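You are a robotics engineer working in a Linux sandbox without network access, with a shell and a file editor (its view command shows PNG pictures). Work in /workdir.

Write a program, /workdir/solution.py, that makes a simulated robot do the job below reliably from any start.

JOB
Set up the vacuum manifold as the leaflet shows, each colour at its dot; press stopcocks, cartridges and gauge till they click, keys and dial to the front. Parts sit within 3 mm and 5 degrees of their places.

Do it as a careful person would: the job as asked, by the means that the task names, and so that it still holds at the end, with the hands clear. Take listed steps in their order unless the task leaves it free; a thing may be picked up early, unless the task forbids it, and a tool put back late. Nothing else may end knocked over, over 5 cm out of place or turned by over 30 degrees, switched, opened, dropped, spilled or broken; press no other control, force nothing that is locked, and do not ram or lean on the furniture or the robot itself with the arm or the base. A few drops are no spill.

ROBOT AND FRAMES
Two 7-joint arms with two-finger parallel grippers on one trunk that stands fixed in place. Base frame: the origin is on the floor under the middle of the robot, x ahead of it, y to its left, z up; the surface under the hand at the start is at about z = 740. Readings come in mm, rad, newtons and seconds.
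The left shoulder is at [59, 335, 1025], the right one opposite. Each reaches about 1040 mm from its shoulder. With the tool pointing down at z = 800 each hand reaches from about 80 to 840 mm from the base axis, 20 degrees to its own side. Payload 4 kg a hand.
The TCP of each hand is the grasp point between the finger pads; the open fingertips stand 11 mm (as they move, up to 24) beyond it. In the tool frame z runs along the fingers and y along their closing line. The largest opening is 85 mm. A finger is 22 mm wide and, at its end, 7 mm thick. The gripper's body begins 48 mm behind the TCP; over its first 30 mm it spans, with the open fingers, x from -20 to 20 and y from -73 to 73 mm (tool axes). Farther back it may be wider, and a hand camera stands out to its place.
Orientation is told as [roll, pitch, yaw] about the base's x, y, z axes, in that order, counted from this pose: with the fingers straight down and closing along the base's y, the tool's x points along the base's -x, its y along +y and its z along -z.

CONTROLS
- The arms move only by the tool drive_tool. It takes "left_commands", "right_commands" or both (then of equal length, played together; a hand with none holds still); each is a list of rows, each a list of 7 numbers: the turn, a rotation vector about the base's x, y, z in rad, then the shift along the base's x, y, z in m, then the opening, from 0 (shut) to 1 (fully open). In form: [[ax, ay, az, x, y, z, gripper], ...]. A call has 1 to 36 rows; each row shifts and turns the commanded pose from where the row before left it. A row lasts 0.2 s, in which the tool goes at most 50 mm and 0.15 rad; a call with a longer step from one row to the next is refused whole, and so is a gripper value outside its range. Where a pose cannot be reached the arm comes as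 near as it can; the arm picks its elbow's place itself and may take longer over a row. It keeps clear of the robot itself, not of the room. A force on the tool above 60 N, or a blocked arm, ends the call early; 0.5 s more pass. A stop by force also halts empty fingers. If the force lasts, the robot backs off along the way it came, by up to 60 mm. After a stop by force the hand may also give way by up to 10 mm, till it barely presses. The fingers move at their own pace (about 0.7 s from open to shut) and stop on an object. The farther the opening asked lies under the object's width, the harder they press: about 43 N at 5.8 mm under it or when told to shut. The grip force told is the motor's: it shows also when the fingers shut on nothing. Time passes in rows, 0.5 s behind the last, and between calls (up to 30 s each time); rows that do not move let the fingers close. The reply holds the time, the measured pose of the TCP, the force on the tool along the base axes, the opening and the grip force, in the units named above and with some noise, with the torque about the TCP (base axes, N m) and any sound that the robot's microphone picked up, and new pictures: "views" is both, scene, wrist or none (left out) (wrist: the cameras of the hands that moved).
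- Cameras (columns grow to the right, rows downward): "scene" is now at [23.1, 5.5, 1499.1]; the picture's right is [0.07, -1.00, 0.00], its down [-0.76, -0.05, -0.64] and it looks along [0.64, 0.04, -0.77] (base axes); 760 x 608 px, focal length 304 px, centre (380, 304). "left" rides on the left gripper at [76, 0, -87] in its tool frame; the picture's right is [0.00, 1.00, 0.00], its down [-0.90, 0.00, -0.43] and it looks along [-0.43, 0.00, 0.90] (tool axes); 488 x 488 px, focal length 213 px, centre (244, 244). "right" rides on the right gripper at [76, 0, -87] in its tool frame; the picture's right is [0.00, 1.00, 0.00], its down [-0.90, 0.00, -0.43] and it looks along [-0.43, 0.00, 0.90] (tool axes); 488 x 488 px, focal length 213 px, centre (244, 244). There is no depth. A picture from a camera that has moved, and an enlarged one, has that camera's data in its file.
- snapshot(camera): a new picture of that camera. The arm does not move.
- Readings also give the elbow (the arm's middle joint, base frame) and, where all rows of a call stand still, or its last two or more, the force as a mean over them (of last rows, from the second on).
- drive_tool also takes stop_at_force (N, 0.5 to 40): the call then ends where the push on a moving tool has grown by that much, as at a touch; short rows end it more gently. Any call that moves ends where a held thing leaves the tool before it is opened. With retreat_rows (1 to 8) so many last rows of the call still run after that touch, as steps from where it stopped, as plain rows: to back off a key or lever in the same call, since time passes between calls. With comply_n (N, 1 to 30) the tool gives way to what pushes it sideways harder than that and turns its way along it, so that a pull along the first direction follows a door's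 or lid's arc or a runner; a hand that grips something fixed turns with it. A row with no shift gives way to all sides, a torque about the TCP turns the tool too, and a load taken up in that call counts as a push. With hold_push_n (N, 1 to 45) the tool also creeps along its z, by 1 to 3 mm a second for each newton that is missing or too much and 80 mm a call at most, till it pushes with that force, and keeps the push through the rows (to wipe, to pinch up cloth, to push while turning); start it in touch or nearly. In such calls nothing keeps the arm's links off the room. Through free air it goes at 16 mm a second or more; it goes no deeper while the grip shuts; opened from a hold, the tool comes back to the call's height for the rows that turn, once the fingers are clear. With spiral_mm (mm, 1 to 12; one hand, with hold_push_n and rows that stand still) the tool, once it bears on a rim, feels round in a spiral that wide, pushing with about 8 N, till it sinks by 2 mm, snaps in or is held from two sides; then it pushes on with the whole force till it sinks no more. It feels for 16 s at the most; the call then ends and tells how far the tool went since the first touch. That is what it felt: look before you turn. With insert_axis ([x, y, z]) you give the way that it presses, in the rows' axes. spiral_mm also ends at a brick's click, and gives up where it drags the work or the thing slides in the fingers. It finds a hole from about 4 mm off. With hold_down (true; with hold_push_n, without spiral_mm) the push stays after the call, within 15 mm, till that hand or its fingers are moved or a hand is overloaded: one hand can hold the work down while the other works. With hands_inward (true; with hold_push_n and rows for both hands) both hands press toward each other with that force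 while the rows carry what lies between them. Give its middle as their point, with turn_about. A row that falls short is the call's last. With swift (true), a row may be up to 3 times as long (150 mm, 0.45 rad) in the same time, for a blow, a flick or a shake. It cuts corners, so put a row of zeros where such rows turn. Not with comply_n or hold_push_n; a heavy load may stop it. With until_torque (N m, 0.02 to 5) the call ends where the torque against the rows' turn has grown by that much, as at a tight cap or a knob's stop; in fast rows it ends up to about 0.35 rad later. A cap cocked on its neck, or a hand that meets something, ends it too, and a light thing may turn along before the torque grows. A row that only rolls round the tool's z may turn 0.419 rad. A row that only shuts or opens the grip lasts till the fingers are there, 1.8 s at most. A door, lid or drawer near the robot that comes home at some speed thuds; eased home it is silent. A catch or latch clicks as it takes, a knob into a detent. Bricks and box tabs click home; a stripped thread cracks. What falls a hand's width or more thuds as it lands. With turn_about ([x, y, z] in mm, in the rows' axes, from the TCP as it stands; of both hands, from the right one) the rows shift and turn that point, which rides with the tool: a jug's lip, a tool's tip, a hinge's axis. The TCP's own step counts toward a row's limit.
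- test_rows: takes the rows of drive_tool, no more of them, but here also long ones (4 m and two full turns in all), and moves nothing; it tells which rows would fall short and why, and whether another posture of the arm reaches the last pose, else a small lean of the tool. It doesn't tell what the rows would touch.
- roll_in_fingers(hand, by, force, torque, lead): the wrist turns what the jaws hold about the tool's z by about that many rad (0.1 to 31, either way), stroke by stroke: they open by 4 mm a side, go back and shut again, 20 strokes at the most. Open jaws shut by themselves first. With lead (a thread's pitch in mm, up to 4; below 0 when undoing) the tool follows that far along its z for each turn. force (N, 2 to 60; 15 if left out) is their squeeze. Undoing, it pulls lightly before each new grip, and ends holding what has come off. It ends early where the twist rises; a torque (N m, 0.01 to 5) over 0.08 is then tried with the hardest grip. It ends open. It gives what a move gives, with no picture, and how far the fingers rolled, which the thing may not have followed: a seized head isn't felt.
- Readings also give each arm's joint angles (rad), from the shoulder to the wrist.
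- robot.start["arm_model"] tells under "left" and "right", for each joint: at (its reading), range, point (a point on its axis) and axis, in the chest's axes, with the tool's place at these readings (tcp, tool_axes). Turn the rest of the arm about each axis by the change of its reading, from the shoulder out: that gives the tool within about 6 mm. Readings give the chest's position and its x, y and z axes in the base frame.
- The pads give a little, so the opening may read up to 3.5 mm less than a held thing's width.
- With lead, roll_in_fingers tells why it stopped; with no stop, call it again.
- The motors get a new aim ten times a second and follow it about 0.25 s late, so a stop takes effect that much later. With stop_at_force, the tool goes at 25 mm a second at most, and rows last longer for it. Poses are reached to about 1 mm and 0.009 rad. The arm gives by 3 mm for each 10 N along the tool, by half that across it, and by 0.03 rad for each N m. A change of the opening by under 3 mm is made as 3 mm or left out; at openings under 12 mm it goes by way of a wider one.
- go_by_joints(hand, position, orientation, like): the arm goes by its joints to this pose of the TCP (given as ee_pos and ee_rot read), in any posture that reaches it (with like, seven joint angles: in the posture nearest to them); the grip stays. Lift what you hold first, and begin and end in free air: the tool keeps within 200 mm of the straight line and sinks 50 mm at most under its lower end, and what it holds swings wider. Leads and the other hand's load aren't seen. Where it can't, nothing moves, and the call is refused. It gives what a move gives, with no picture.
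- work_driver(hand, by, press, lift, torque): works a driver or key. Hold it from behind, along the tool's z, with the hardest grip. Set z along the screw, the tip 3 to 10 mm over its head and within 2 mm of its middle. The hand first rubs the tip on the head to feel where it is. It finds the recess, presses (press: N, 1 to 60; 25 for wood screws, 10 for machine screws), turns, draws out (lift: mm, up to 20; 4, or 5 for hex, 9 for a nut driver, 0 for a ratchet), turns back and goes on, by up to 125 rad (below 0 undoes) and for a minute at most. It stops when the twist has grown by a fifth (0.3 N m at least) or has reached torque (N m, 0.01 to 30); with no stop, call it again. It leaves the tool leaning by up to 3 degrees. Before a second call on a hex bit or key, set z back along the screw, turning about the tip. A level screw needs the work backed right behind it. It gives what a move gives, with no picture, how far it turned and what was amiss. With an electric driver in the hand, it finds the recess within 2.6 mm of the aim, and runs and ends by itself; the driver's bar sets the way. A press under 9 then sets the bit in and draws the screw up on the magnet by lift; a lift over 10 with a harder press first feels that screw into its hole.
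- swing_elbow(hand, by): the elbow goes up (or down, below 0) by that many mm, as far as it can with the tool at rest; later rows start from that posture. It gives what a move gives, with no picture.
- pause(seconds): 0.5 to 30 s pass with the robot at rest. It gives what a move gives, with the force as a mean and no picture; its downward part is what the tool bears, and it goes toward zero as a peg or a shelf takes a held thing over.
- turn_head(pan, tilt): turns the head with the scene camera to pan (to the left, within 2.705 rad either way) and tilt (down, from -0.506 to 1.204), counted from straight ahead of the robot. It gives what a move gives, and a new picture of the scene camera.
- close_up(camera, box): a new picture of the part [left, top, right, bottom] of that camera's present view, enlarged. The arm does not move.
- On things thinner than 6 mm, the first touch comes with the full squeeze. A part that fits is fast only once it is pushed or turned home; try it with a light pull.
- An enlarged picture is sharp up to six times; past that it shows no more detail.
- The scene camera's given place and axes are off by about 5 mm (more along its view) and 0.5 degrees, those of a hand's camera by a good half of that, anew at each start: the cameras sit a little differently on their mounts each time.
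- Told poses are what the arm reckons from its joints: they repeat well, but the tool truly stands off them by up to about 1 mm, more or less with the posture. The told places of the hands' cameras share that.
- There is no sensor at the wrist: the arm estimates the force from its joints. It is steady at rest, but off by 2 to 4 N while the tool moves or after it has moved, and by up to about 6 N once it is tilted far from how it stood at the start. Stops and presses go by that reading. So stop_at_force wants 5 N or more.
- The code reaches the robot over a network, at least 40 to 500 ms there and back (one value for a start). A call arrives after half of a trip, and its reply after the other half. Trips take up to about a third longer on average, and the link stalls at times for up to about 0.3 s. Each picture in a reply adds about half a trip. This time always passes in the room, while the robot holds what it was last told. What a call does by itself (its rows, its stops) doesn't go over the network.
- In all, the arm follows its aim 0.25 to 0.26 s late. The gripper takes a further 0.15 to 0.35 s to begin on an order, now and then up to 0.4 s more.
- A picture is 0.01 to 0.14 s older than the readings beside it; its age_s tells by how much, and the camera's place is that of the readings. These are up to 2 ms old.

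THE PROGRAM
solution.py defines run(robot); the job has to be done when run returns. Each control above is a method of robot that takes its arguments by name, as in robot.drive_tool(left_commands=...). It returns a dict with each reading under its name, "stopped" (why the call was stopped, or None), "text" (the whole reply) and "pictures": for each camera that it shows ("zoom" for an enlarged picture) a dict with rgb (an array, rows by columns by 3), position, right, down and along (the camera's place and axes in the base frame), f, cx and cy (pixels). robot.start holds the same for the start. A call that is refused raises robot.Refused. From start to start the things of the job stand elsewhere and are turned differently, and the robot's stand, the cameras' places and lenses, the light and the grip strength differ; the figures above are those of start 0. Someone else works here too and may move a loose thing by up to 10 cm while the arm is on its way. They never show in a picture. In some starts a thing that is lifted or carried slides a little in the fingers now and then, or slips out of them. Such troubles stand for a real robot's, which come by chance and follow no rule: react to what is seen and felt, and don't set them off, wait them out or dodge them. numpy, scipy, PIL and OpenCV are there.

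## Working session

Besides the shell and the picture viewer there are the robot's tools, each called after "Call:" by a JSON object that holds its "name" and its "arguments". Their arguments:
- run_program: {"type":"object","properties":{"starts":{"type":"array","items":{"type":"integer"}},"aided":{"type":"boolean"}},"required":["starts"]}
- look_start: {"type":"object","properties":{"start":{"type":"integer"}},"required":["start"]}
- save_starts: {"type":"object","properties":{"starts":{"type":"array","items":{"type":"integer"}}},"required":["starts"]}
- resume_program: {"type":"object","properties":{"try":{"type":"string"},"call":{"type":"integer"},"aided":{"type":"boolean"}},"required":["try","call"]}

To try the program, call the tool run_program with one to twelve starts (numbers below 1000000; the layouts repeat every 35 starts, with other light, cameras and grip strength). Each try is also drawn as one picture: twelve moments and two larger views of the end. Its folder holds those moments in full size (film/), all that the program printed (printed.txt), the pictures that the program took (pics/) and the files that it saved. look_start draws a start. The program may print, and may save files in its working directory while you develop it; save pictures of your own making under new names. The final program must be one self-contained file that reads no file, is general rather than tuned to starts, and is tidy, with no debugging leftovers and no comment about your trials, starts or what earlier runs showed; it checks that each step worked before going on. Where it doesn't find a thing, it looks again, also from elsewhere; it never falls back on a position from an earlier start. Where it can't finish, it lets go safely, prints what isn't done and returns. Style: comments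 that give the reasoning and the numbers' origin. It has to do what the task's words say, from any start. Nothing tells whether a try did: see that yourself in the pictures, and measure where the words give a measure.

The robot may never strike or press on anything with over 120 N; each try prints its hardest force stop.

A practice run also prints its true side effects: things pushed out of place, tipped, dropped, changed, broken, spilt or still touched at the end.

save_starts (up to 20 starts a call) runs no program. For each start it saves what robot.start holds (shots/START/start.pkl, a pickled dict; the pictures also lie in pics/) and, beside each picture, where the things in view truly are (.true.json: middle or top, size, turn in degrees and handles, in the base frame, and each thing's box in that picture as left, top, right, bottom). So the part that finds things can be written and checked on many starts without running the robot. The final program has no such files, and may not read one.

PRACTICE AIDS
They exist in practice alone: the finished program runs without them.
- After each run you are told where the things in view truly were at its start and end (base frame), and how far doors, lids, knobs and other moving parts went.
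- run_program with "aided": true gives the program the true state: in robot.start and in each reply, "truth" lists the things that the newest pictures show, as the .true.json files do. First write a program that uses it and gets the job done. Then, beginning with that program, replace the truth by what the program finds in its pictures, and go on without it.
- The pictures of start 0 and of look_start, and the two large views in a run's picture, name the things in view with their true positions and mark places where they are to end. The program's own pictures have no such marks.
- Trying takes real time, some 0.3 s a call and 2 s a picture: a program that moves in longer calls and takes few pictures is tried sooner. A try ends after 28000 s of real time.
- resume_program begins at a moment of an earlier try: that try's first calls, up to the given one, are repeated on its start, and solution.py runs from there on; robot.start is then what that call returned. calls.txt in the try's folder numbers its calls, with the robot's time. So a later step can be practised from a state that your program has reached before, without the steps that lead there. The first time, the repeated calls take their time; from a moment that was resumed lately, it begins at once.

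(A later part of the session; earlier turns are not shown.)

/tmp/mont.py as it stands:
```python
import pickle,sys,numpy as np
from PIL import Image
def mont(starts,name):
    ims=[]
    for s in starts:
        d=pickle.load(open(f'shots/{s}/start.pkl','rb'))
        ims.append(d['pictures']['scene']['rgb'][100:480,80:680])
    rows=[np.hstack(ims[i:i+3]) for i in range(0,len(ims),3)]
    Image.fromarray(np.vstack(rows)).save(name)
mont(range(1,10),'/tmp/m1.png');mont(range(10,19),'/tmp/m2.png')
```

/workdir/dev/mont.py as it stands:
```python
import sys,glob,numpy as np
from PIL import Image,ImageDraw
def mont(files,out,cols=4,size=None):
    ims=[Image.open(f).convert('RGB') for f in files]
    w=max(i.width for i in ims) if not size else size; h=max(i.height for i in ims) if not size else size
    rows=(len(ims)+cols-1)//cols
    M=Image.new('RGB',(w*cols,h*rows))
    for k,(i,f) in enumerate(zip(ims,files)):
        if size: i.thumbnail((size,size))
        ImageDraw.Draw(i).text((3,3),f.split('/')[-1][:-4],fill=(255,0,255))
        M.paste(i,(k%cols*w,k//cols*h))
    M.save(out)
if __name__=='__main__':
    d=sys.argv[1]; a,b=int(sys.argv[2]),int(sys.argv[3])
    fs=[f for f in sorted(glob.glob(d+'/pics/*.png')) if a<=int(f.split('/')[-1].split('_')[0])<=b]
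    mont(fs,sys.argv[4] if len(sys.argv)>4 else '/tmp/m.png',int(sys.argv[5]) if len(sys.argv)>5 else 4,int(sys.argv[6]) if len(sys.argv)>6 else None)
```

```bash
cd /workdir; cut -c1-330 runs/006_start0/printed.txt;  python3 dev/mont.py runs/006_start0 1 999 /tmp/m.png 5 390
```

```text
[ 450 -330 1000] right at [449.4, -329.9, 1000.2] [0.002, -0.005, 0.0] F [-1.7, -0.1, 1.1] w 85.1 0.0 None t 1.2 []
[533.3 310.  900. ] left at [532.8, 310.0, 899.5] [0.003, 0.002, 1.082] F [0.1, 0.1, -0.4] w 85.1 0.0 None t 3.4 []
[533.3 310.  805. ] left at [532.9, 309.4, 804.9] [0.005, 0.0, 1.079] F [1.9, 0.8, 0.5] w 85.1 0.0 None t 5.1 []
[533.3 310.  805. ] left at [533.0, 309.5, 805.4] [0.004, -0.001, 1.079] F [1.2, 1.0, 0.2] w 57.9 42.4 None t 7.0 []
[533.3 310.  910. ] left at [532.9, 309.9, 910.7] [0.004, 0.0, 1.079] F [-0.5, 0.8, -5.1] w 57.9 42.4 None t 8.9 []
[560.8  88.9 910. ] left at [560.3, 88.8, 909.8] [0.0, -0.002, 0.145] F [1.5, 0.1, -3.3] w 57.9 42.4 None t 11.0 []
[560.8  88.9 835. ] left at [560.2, 88.8, 834.6] [0.0, -0.002, 0.147] F [2.1, 0.6, -4.1] w 57.9 42.3 None t 12.7 []
[560.8  88.9 812. ] left at [560.6, 88.8, 819.2] [0.002, -0.004, 0.145] F [1.3, 2.0, -0.2] w 57.9 42.8 stopped in row 8 (left hand): the force on the tool changed by as much as was asked; the commanded pose now lies on the row's line, as far along as the tool got t 15.2 ["stopped in row 8 (left hand): the force on the tool chang
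[560.6  88.8 819.2] left at [560.7, 88.8, 819.4] [0.002, -0.004, 0.145] F [1.7, 0.7, 0.6] w 80.3 0.2 None t 16.5 []
[560.8  88.9 930. ] left at [560.6, 88.6, 930.1] [-0.002, 0.0, 0.143] F [1.7, -0.7, 0.1] w 80.3 0.1 None t 17.7 []
[776.3 378.3 900. ] left at [773.7, 377.3, 899.6] [-0.012, 0.0, 1.335] F [2.0, 0.2, 0.4] w 80.3 0.0 None t 24.2 []
[776.3 378.3 763. ] left at [775.3, 377.5, 762.9] [-0.002, 0.005, 1.335] F [0.5, 0.5, 1.8] w 80.3 0.2 None t 26.6 []
[776.3 378.3 763. ] left at [775.6, 377.9, 762.4] [-0.002, 0.005, 1.333] F [0.9, 1.0, 0.4] w 57.9 42.6 None t 28.4 []
[776.3 378.3 920. ] left at [773.2, 377.6, 899.5] [-0.011, 0.002, 1.335] F [0.9, 1.2, -1.6] w 57.9 42.5 None t 31.2 []
[560.8  88.9 920. ] left at [557.9, 87.2, 899.2] [-0.016, 0.002, -2.998] F [2.0, 1.3, -3.4] w 57.9 42.4 None t 35.1 []
[560.8  88.9 852. ] left at [558.4, 88.0, 843.9] [-0.005, -0.002, -2.999] F [-3.2, 3.8, 21.9] w 57.9 43.1 None t 37.0 []
[560.8  88.9 833. ] left at [558.6, 88.0, 843.9] [-0.005, 0.003, -2.999] F [1.1, 1.8, 0.3] w 57.9 42.6 stopped in row 3 (left hand): the force on the tool changed by as much as was asked; the commanded pose now lies on the row's line, as far along as the tool got t 38.4 ["stopped in row 3 (left hand): the force on the tool chang
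[558.6  88.  843.9] left at [557.5, 88.0, 843.6] [-0.014, 0.003, -2.998] F [0.4, 0.8, -0.3] w 80.3 0.1 None t 39.6 []
[560.8  88.9 980. ] left at [559.8, 87.8, 978.8] [-0.014, 0.003, -2.998] F [1.0, -0.4, -1.2] w 80.3 0.1 None t 41.7 []
[ 500  400 1000] left at [500.1, 399.2, 998.9] [-0.01, 0.004, -3.001] F [1.0, 0.8, -0.2] w 80.3 0.1 None t 44.9 []
[607.  -95.5 880. ] right at [606.9, -95.7, 879.6] [-0.002, 0.0, -0.075] F [-2.1, 0.7, 2.1] w 30.4 0.0 None t 47.1 []
[607.  -95.5 790. ] right at [606.1, -95.6, 789.6] [0.0, -0.003, -0.074] F [-0.9, -0.9, 1.0] w 30.4 0.0 None t 48.7 []
[607.  -95.5 790. ] right at [606.2, -95.8, 789.9] [0.0, -0.004, -0.082] F [-0.9, -0.5, 1.2] w 13.4 42.9 None t 50.2 []
[607.  -95.5 960. ] right at [606.4, -95.2, 960.7] [0.0, -0.004, -0.082] F [-0.2, 1.1, 2.1] w 13.4 42.7 None t 52.6 []
[649.2 103.1 960. ] right at [637.8, 55.5, 960.1] [0.007, 0.0, -1.103] F [-0.8, 0.0, -0.2] w 13.4 43.0 None t 55.2 []
[649.2 103.1 897.5] right at [637.5, 54.6, 897.5] [0.005, 0.0, -1.103] F [-2.1, 0.1, -0.7] w 13.4 42.9 None t 56.4 []
[649.2 103.1 886.5] right at [638.2, 55.7, 886.1] [0.005, 0.0, -1.103] F [-1.4, -0.2, 1.1] w 13.4 42.8 None t 57.9 []
[649.2 103.1 884.5] right at [638.2, 55.8, 884.4] [0.005, 0.0, -1.103] F [-0.9, -0.1, 1.2] w 13.4 42.5 None t 58.6 []
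[649.2 103.1 882.5] right at [637.9, 55.7, 882.0] [0.005, 0.0, -1.103] F [-0.7, 0.6, 0.7] w 13.4 42.9 None t 59.4 []
[649.2 103.1 880.5] right at [637.5, 55.9, 880.1] [0.005, 0.0, -1.103] F [-0.5, 0.6, 0.6] w 13.4 42.7 None t 60.2 []
[649.2 103.1 878.5] right at [637.7, 55.9, 878.2] [0.005, 0.0, -1.103] F [-0.3, 0.4, 0.7] w 13.4 43.2 None t 61.0 []
[649.2 103.1 876.5] right at [637.7, 55.9, 876.4] [0.005, 0.0, -1.103] F [-0.7, -0.1, 1.2] w 13.4 42.5 None t 61.8 []
[649.2 103.1 874.5] right at [637.8, 56.0, 874.2] [0.005, 0.0, -1.103] F [-0.8, -0.2, 0.7] w 13.4 42.3 None t 62.5 []
[649.2 103.1 872.5] right at [637.4, 55.9, 872.0] [0.005, 0.0, -1.103] F [-0.9, 0.0, 0.2] w 13.4 42.9 None t 63.3 []
[649.2 103.1 870.5] right at [637.3, 55.9, 869.8] [0.005, 0.0, -1.101] F [-0.2, 0.1, 0.2] w 13.4 43.0 None t 64.1 []
[649.2 103.1 868.5] right at [637.4, 55.7, 868.9] [0.007, 0.0, -1.103] F [-0.6, -0.1, 1.6] w 13.4 42.7 None t 64.9 []
[649.2 103.1 866.5] right at [637.5, 55.7, 868.8] [0.007, 0.002, -1.101] F [-1.4, -0.7, 4.6] w 13.4 42.7 None t 65.7 []
[649.2 103.1 864.5] right at [637.5, 55.7, 868.8] [0.007, 0.003, -1.101] F [-2.1, -1.3, 7.0] w 13.4 43.0 None t 66.5 []
[649.2 103.1 862.5] right at [637.6, 55.7, 868.7] [0.009, 0.003, -1.101] F [-2.6, -1.6, 8.3] w 13.4 42.9 None t 67.2 []
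[649.2 103.1 860.5] right at [638.7, 55.1, 866.7] [0.012, 0.003, -1.103] F [-0.7, -1.7, 9.0] w 13.4 42.7 None t 68.0 []
[649.2 103.1 858.5] right at [639.3, 55.0, 865.6] [0.012, 0.001, -1.103] F [-0.2, -2.7, 8.5] w 13.4 42.3 None t 68.8 []
[649.2 103.1 858.5] right at [639.4, 54.7, 865.2] [0.01, 0.003, -1.103] F [0.4, -0.7, 0.2] w 24.3 0.0 None t 70.3 []
[649.2 103.1 980. ] right at [635.9, 54.6, 969.4] [0.009, 0.004, -1.105] F [-2.3, 0.4, 1.3] w 24.3 0.0 None t 71.8 []
[ 593.  -263.5  960. ] right at [581.1, -312.1, 948.9] [0.014, -0.002, 0.241] F [-0.1, -0.6, 2.1] w 56.3 0.0 None t 75.8 []
[ 593.  -263.5  808. ] right at [580.0, -312.1, 797.1] [0.014, 0.0, 0.241] F [-1.3, -0.4, 1.3] w 56.3 0.0 None t 78.7 []
[ 593.  -263.5  808. ] right at [580.1, -312.4, 797.3] [0.014, -0.002, 0.241] F [-1.2, -0.2, 0.8] w 0.0 34.2 None t 80.1 []
[ 593.  -263.5  960. ] right at [580.1, -312.4, 949.5] [0.014, -0.002, 0.241] F [-0.5, -0.2, 0.6] w 0.0 34.4 None t 82.4 []
[473.   76.7 960. ] right at [460.0, 28.2, 949.4] [0.005, 0.0, -1.103] F [0.3, -1.3, 2.0] w 0.0 34.3 None t 85.0 []
[473.   76.7 917. ] right at [460.3, 27.5, 906.4] [0.007, 0.003, -1.1] F [-1.0, -0.4, 1.5] w 0.0 33.9 None t 86.0 []
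[473.   76.7 906. ] right at [460.1, 27.5, 894.9] [0.007, 0.003, -1.1] F [-1.3, -0.1, 2.6] w 0.0 34.2 None t 87.5 []
[473.   76.7 904. ] right at [459.9, 27.6, 893.1] [0.007, 0.003, -1.1] F [-0.9, -0.9, 1.5] w 0.0 34.7 None t 88.2 []
[473.   76.7 902. ] right at [460.1, 27.4, 890.9] [0.007, 0.003, -1.1] F [-1.5, -0.9, 2.1] w 0.0 35.0 None t 89.0 []
[473.   76.7 900. ] right at [460.1, 27.5, 889.1] [0.007, 0.003, -1.1] F [-0.9, -0.4, 1.8] w 0.0 34.7 None t 89.8 []
[473.   76.7 898. ] right at [460.2, 27.7, 887.6] [0.007, 0.003, -1.1] F [-1.3, -0.6, 2.1] w 0.0 34.2 None t 90.5 []
[473.   76.7 896. ] right at [460.0, 27.7, 885.3] [0.007, 0.003, -1.1] F [-0.6, -1.4, 2.3] w 0.0 34.8 None t 91.3 []
[473.   76.7 894. ] right at [460.2, 27.6, 883.1] [0.007, 0.003, -1.1] F [-1.1, -1.6, 2.0] w 0.0 34.9 None t 92.1 []
[473.   76.7 892. ] right at [460.0, 27.7, 880.9] [0.007, 0.003, -1.1] F [-0.8, -1.6, 1.6] w 0.0 34.3 None t 92.8 []
[473.   76.7 890. ] right at [460.4, 27.9, 878.8] [0.007, 0.003, -1.1] F [-1.0, -1.5, 1.7] w 0.0 34.4 None t 93.6 []
[473.   76.7 888. ] right at [460.3, 27.0, 877.2] [0.007, 0.003, -1.1] F [-1.0, -1.0, 1.8] w 0.0 34.3 None t 94.4 []
[473.   76.7 886. ] right at [460.4, 27.1, 875.0] [0.007, 0.003, -1.1] F [-0.7, -0.4, 1.3] w 0.0 34.1 None t 95.2 []
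[473.   76.7 884. ] right at [460.4, 27.1, 872.9] [0.007, 0.003, -1.1] F [-0.7, -0.4, 0.8] w 0.0 34.5 None t 95.9 []
[473.   76.7 882. ] right at [460.5, 27.2, 870.9] [0.007, 0.003, -1.1] F [0.1, 0.0, 1.1] w 0.0 34.7 None t 96.7 []
[473.   76.7 880. ] right at [460.4, 27.0, 868.8] [0.007, 0.003, -1.1] F [-0.1, 0.0, 0.3] w 0.0 35.0 None t 97.6 []
[473.   76.7 878. ] right at [460.4, 27.1, 867.0] [0.007, 0.003, -1.1] F [-0.3, -0.6, -0.1] w 0.0 34.7 None t 98.4 []
[473.   76.7 878. ] right at [460.3, 27.0, 867.1] [0.007, 0.003, -1.1] F [-0.2, -0.6, -0.1] w 54.1 0.0 None t 99.9 []
[473.   76.7 980. ] right at [460.9, 28.1, 968.7] [0.007, 0.003, -1.1] F [-0.4, -0.4, 0.8] w 54.1 0.1 None t 101.8 []
[ 703.  -261.3  960. ] right at [690.0, -310.5, 948.1] [0.007, 0.002, 0.239] F [-2.1, -0.5, 2.3] w 35.8 0.0 None t 105.1 []
[ 703.  -261.3  815. ] right at [694.4, -306.5, 819.3] [-0.005, -0.012, 0.237] F [-1.7, 2.3, 21.4] w 41.9 15.6 None t 107.3 []
[ 703.  -261.3  815. ] right at [693.5, -306.5, 818.8] [-0.002, -0.012, 0.244] F [-4.1, 3.0, 22.2] w 42.2 30.1 None t 108.8 []
[ 703.  -261.3  960. ] right at [690.8, -310.7, 852.9] [0.01, 0.0, 0.243] F [-1.9, -0.8, 0.7] w 0.6 2.1 stopped in row 3 (right hand): the held thing left the tool; the commanded pose is now the measured one t 109.9 ['stopped in row 3 (right hand): the held thing left the tool; the commanded pose is now the measured one']
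[649.2 103.1 960. ] right at [653.0, 45.1, 944.2] [0.008, 0.004, -1.192] F [-1.5, 0.0, 1.6] w 0.0 34.4 None t 113.2 []
[649.2 103.1 947.5] right at [652.5, 44.4, 932.2] [0.008, 0.004, -1.192] F [-0.9, -0.9, 1.9] w 0.0 34.5 None t 114.0 []
[649.2 103.1 936.5] right at [652.7, 44.5, 920.9] [0.01, 0.005, -1.192] F [-1.2, -0.8, 1.9] w 0.0 34.4 None t 115.5 []
[649.2 103.1 934.5] right at [652.5, 44.6, 918.8] [0.01, 0.004, -1.192] F [-1.1, -1.3, 2.0] w 0.0 34.3 None t 116.3 []
[649.2 103.1 932.5] right at [652.6, 44.6, 916.9] [0.01, 0.004, -1.192] F [-1.3, -1.1, 1.6] w 0.0 34.7 None t 117.0 []
[649.2 103.1 930.5] right at [652.5, 44.6, 914.8] [0.01, 0.005, -1.192] F [-2.2, -0.5, 1.9] w 0.0 34.2 None t 117.8 []
[649.2 103.1 928.5] right at [652.5, 44.8, 912.9] [0.01, 0.004, -1.192] F [-2.2, -0.3, 2.0] w 0.0 34.7 None t 118.6 []
[649.2 103.1 926.5] right at [652.4, 44.5, 910.9] [0.008, 0.004, -1.192] F [-1.9, 0.0, 2.2] w 0.0 34.5 None t 119.4 []
[649.2 103.1 924.5] right at [652.7, 44.8, 909.0] [0.01, 0.004, -1.192] F [-2.1, 0.1, 2.2] w 0.0 34.9 None t 120.2 []
[649.2 103.1 922.5] right at [652.6, 44.6, 907.1] [0.01, 0.004, -1.192] F [-2.2, -0.2, 1.2] w 0.0 34.5 None t 121.1 []
[649.2 103.1 920.5] right at [652.5, 44.6, 905.0] [0.01, 0.004, -1.192] F [-1.6, 0.9, 1.4] w 0.0 34.9 None t 121.9 []
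[649.2 103.1 918.5] right at [652.3, 44.6, 902.9] [0.008, 0.004, -1.192] F [-1.4, 1.2, 1.6] w 0.0 34.5 None t 122.7 []
[649.2 103.1 916.5] right at [652.7, 44.5, 901.0] [0.01, 0.004, -1.192] F [-1.9, 1.0, 0.6] w 0.0 34.0 None t 123.5 []
[649.2 103.1 914.5] right at [652.6, 44.6, 899.0] [0.01, 0.004, -1.192] F [-1.6, 1.2, 1.2] w 0.0 34.6 None t 124.3 []
[649.2 103.1 912.5] right at [652.3, 44.8, 896.1] [0.01, 0.004, -1.192] F [-1.6, 1.9, 1.5] w 0.0 34.5 None t 125.1 []
[649.2 103.1 910.5] right at [652.2, 44.6, 895.0] [0.01, 0.004, -1.192] F [-1.4, 1.5, 1.7] w 0.0 34.8 None t 125.9 []
[649.2 103.1 908.5] right at [653.1, 45.2, 892.9] [0.01, 0.004, -1.192] F [-1.6, 0.5, 1.2] w 0.0 35.2 None t 126.7 []
[649.2 103.1 908.5] right at [652.9, 45.2, 892.7] [0.01, 0.004, -1.192] F [-1.8, 0.5, 1.1] w 32.0 0.1 None t 128.0 []
[649.2 103.1 980. ] right at [652.1, 44.8, 951.7] [0.014, 0.005, -1.19] F [-1.5, 0.9, 0.7] w 32.0 0.0 None t 129.3 []
```

View /tmp/m.png

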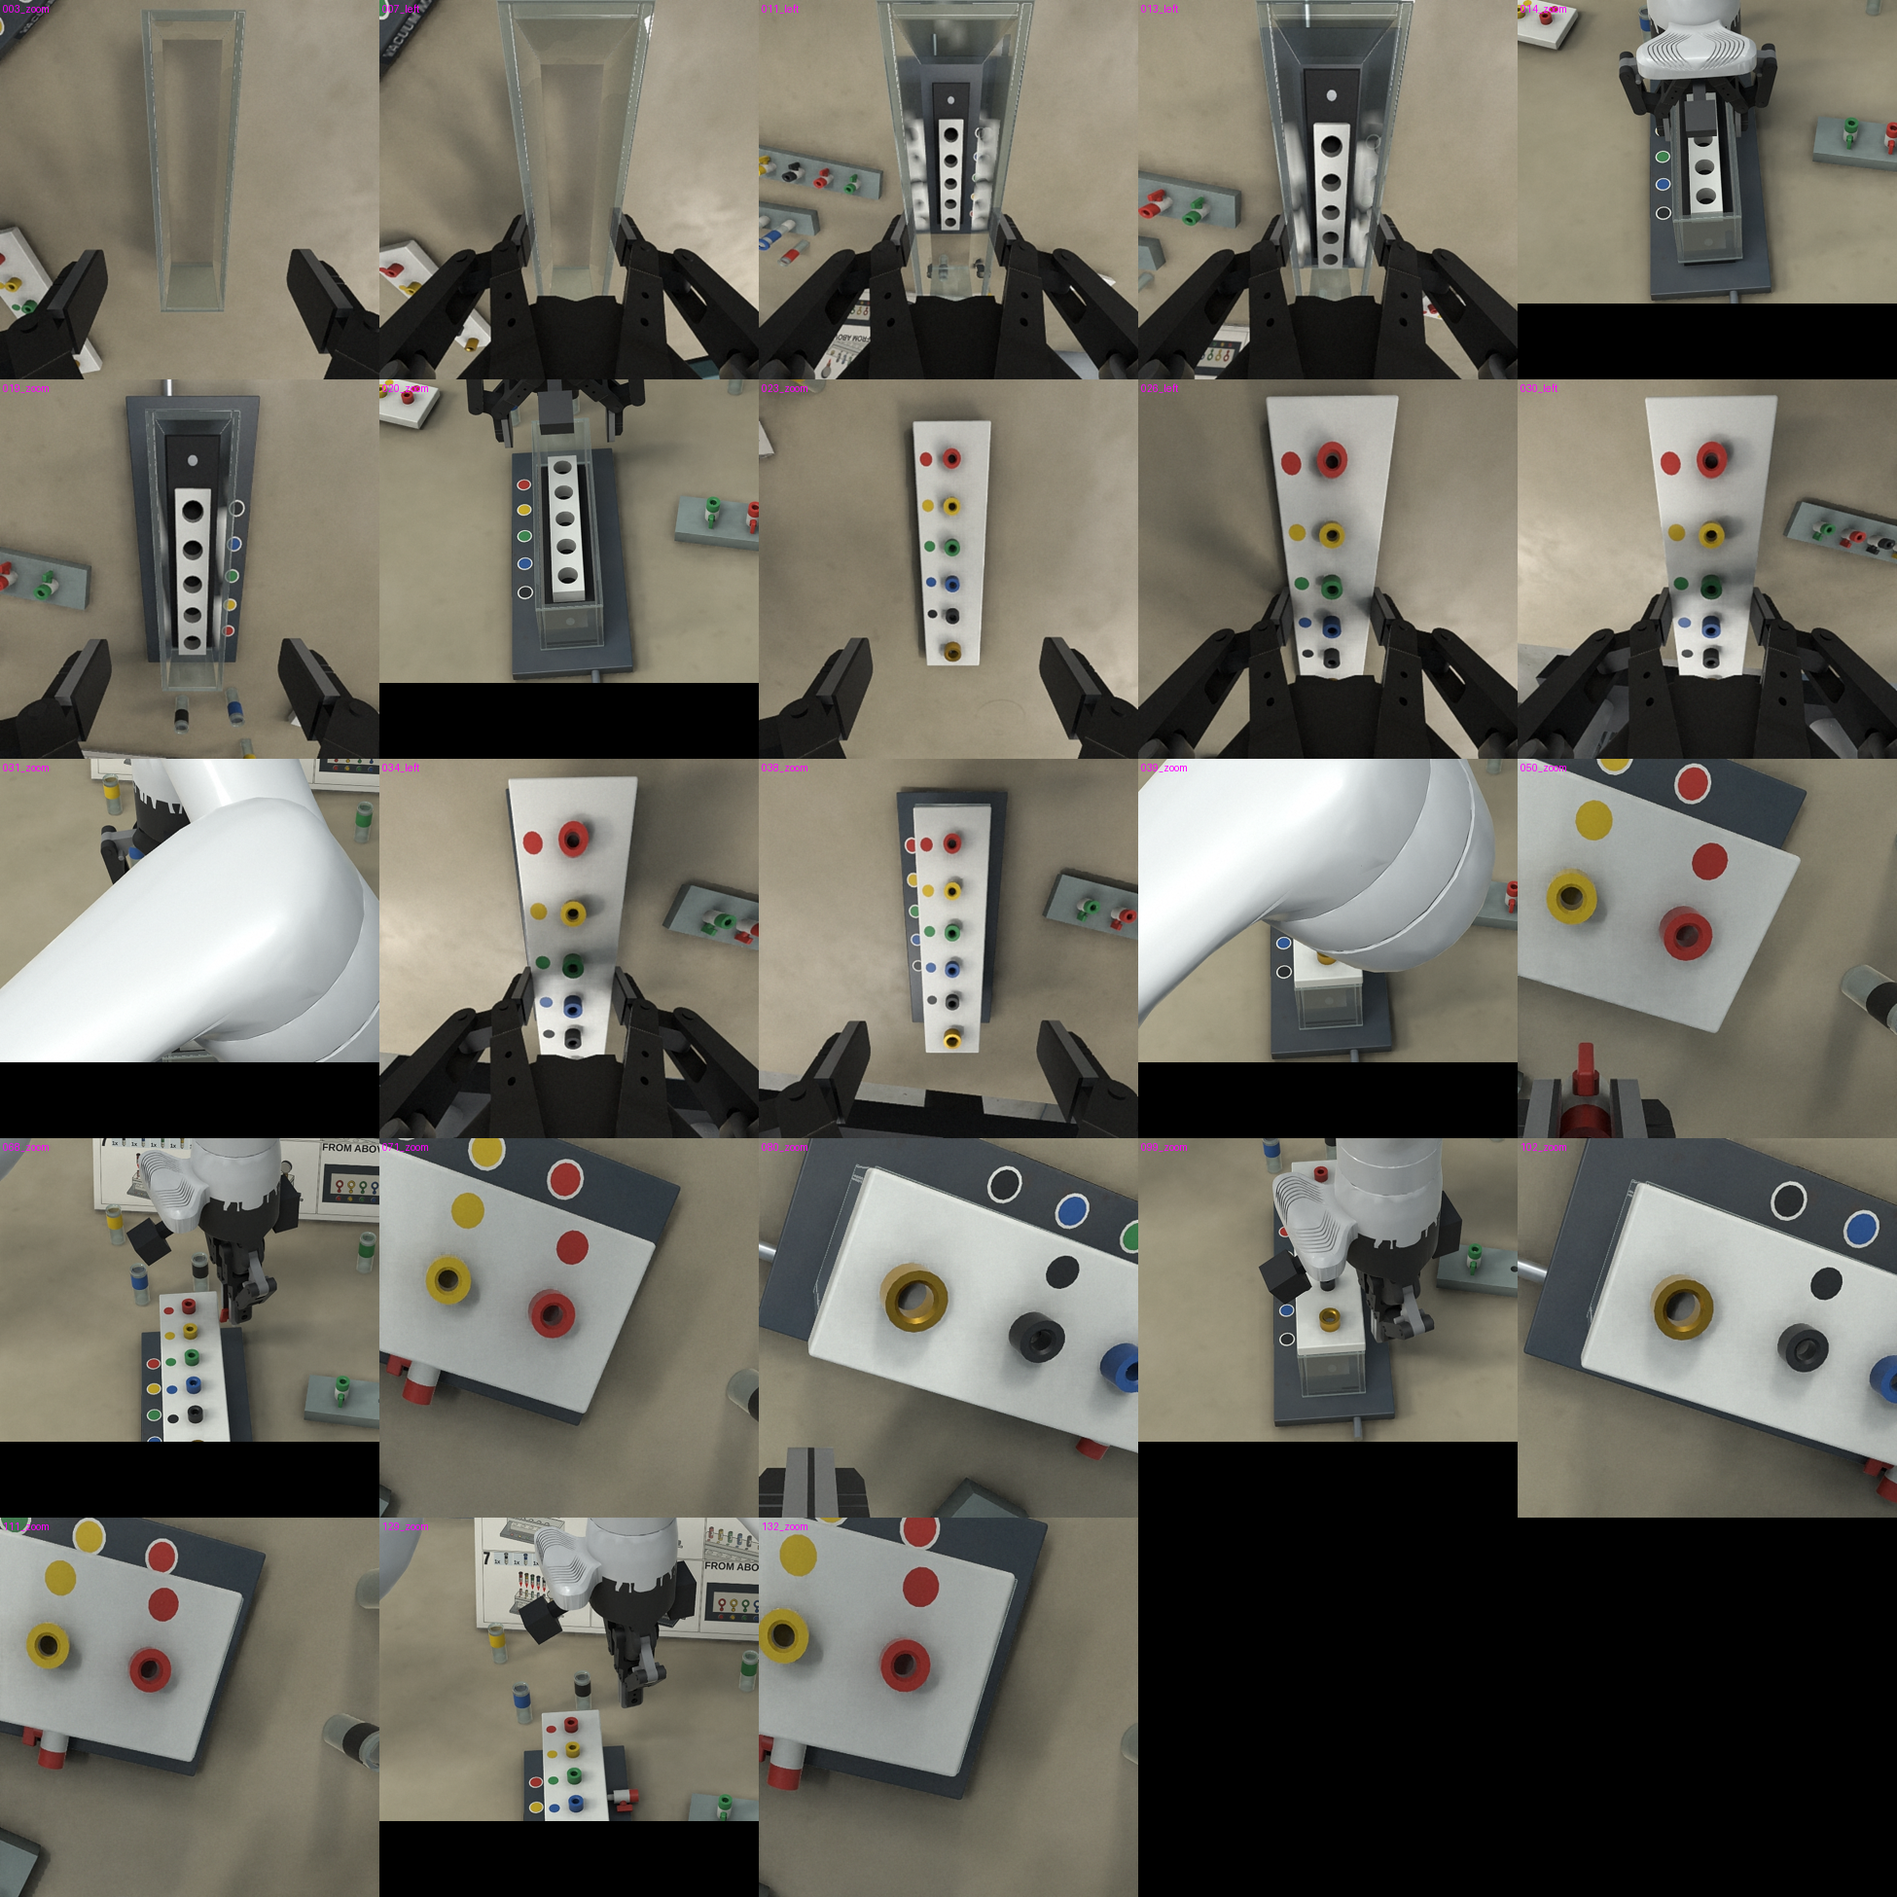

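```bash
cd /workdir; ls; ls dev runs; cat dev/base0.py dev/base1.py
```

```text
dev
pics
runs
shots
solution.py
start0
dev:
base0.py
base1.py
dims.py
dims2.py
eng0.py
meas.py
mont.py

runs:
002_start0
003_start0
004_start0
005_start0
006_start0
import numpy as np, pickle, time, os
from scipy.spatial.transform import Rotation as Rot
R0=np.diag([-1.,1,-1])
def rz(a): return Rot.from_rotvec([0,0,a]).as_matrix()
def ry(a): return Rot.from_rotvec([0,a,0]).as_matrix()
def rx(a): return Rot.from_rotvec([a,0,0]).as_matrix()
def toolR(yaw,tilt=0.): return rz(yaw)@ry(tilt)@R0
class X:
    def __init__(s,robot):
        s.r=robot; s.last=robot.start; s.log=[]; s.grip={h:min(1,s.last[h+'_grip_width']/85) for h in('left','right')}
    def call(s,name,**k):
        r=getattr(s.r,name)(**k)
        if 'left_ee_pos' in r: s.last=r
        s.log.append((name,k,{a:b for a,b in r.items()}))
        return r
    def pose(s,h): return np.array(s.last[h+'_ee_pos']),Rot.from_euler('xyz',s.last[h+'_ee_rot']).as_matrix()@R0
    def move(s,h,p,R=None,grip=None,step=40,extra=0,**k):
        p0,Ra=s.pose(h)
        if grip is not None: s.grip[h]=grip
        w=np.zeros(3) if R is None else Rot.from_matrix(R@Ra.T).as_rotvec()
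        w=w+np.array([0,0,extra])
        d=np.array(p,float)-p0
        n=int(max(1,np.ceil(np.linalg.norm(d)/step),np.ceil(np.linalg.norm(w)/0.14)))
        rows=[[*(w/n),*(d/n/1000),s.grip[h]]]*n
        for i in range(0,n,36):
            r=s.call('drive_tool',**{h+'_commands':rows[i:i+36]},views='none',**k)
        print(h,'to',np.round(p,1),'at',r[h+'_ee_pos'],r[h+'_ee_rot'],'F',r[h+'_contact_force'],'w',r[h+'_grip_width'],r[h+'_grip_force'],'q',r[h+'_joint angles'],r['stopped'],'t',r['clock'])
        return r
    def cam(s,h):
        if h=='scene':
            c=s.r.start['pictures']['scene']; return c
        p,R=s.pose(h)
        return dict(position=p+R@[76,0,-87],right=R@[0,1,0],down=R@[-.902,0,-.431],along=R@[-.431,0,.902],f=212.7,cx=244,cy=244)
    def zoom(s,h,P,z):
        c=s.cam(h); d=np.array(P)-c['position']
        u=c['cx']+c['f']*(d@c['right'])/(d@c['along']); v=c['cy']+c['f']*(d@c['down'])/(d@c['along'])
        W,H=c['cx']*2,c['cy']*2
        w,hh=W/z,H/z
        l=np.clip(u-w/2,0,W-w);t=np.clip(v-hh/2,0,H-hh)
        return s.call('close_up',camera=h,box=[int(l),int(t),int(l)+int(w),int(t)+int(hh)])
    def view(s,h,P,yaw,dist,z,tilt=0.,off=0.):
        "camera looks at P"
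        R=toolR(yaw,tilt)
        a=R@ry(off)@[-.431,0,.902]
        p=np.array(P)-dist*a-R@[76,0,-87]
        s.move(h,p,R); s.move(h,p,R)
        return s.zoom(h,P,z)
    def save(s,n='log.pkl'): pickle.dump(s.log,open(n,'wb'))
class Y(X):
    "tracks the commanded pose"
    def __init__(s,robot):
        super().__init__(robot); s.cmd={h:s.pose(h) for h in('left','right')}
    def show(s,h,r,tag=''):
        extra=[l for l in r['text'].split('\n') if not any(l.startswith(k) for k in('left','right','chest','head','clock'))]
        print(tag,h,'at',r[h+'_ee_pos'],r[h+'_ee_rot'],'F',r[h+'_contact_force'],'w',r[h+'_grip_width'],r[h+'_grip_force'],r['stopped'],'t',r['clock'],extra)
    def move(s,h,p=None,R=None,grip=None,step=40,d=None,tail=0,**k):
        p0,Ra=s.cmd[h]
        if grip is not None: s.grip[h]=grip/85
        if R is None: R=Ra
        if d is not None: p=p0+d
        if p is None: p=p0
        w=Rot.from_matrix(R@Ra.T).as_rotvec(); d=np.array(p,float)-p0
        n=int(max(1,np.ceil(np.linalg.norm(d)/step),np.ceil(np.linalg.norm(w)/0.14)))
        rows=[[*(w/n),*(d/n/1000),s.grip[h]]]*n+[[0]*6+[s.grip[h]]]*tail
        for i in range(0,len(rows),36):
            r=s.call('drive_tool',**{h+'_commands':rows[i:i+36]},views='none',**k)
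            if r['stopped']: break
        s.cmd[h]=s.pose(h) if (r['stopped'] or 'hold_push_n' in k) else (np.array(p,float),R)
        s.show(h,r,str(np.round(p,1)))
        return r
    def joints(s,h,p,R,**k):
        e=Rot.from_matrix(R@R0).as_euler('xyz')
        r=s.call('go_by_joints',hand=h,position=list(map(float,p)),orientation=list(map(float,e)),**k)
        s.cmd[h]=(np.array(p,float),R); s.show(h,r,'J'); print(r[h+'_joint angles']); return r
    def look(s,h,P,yaw,dist,tilt,**k):
        R=toolR(yaw,tilt); s.joints(h,np.array(P)-dist*(R@[-.431,0,.902])-R@[76,0,-87],R,**k)
```

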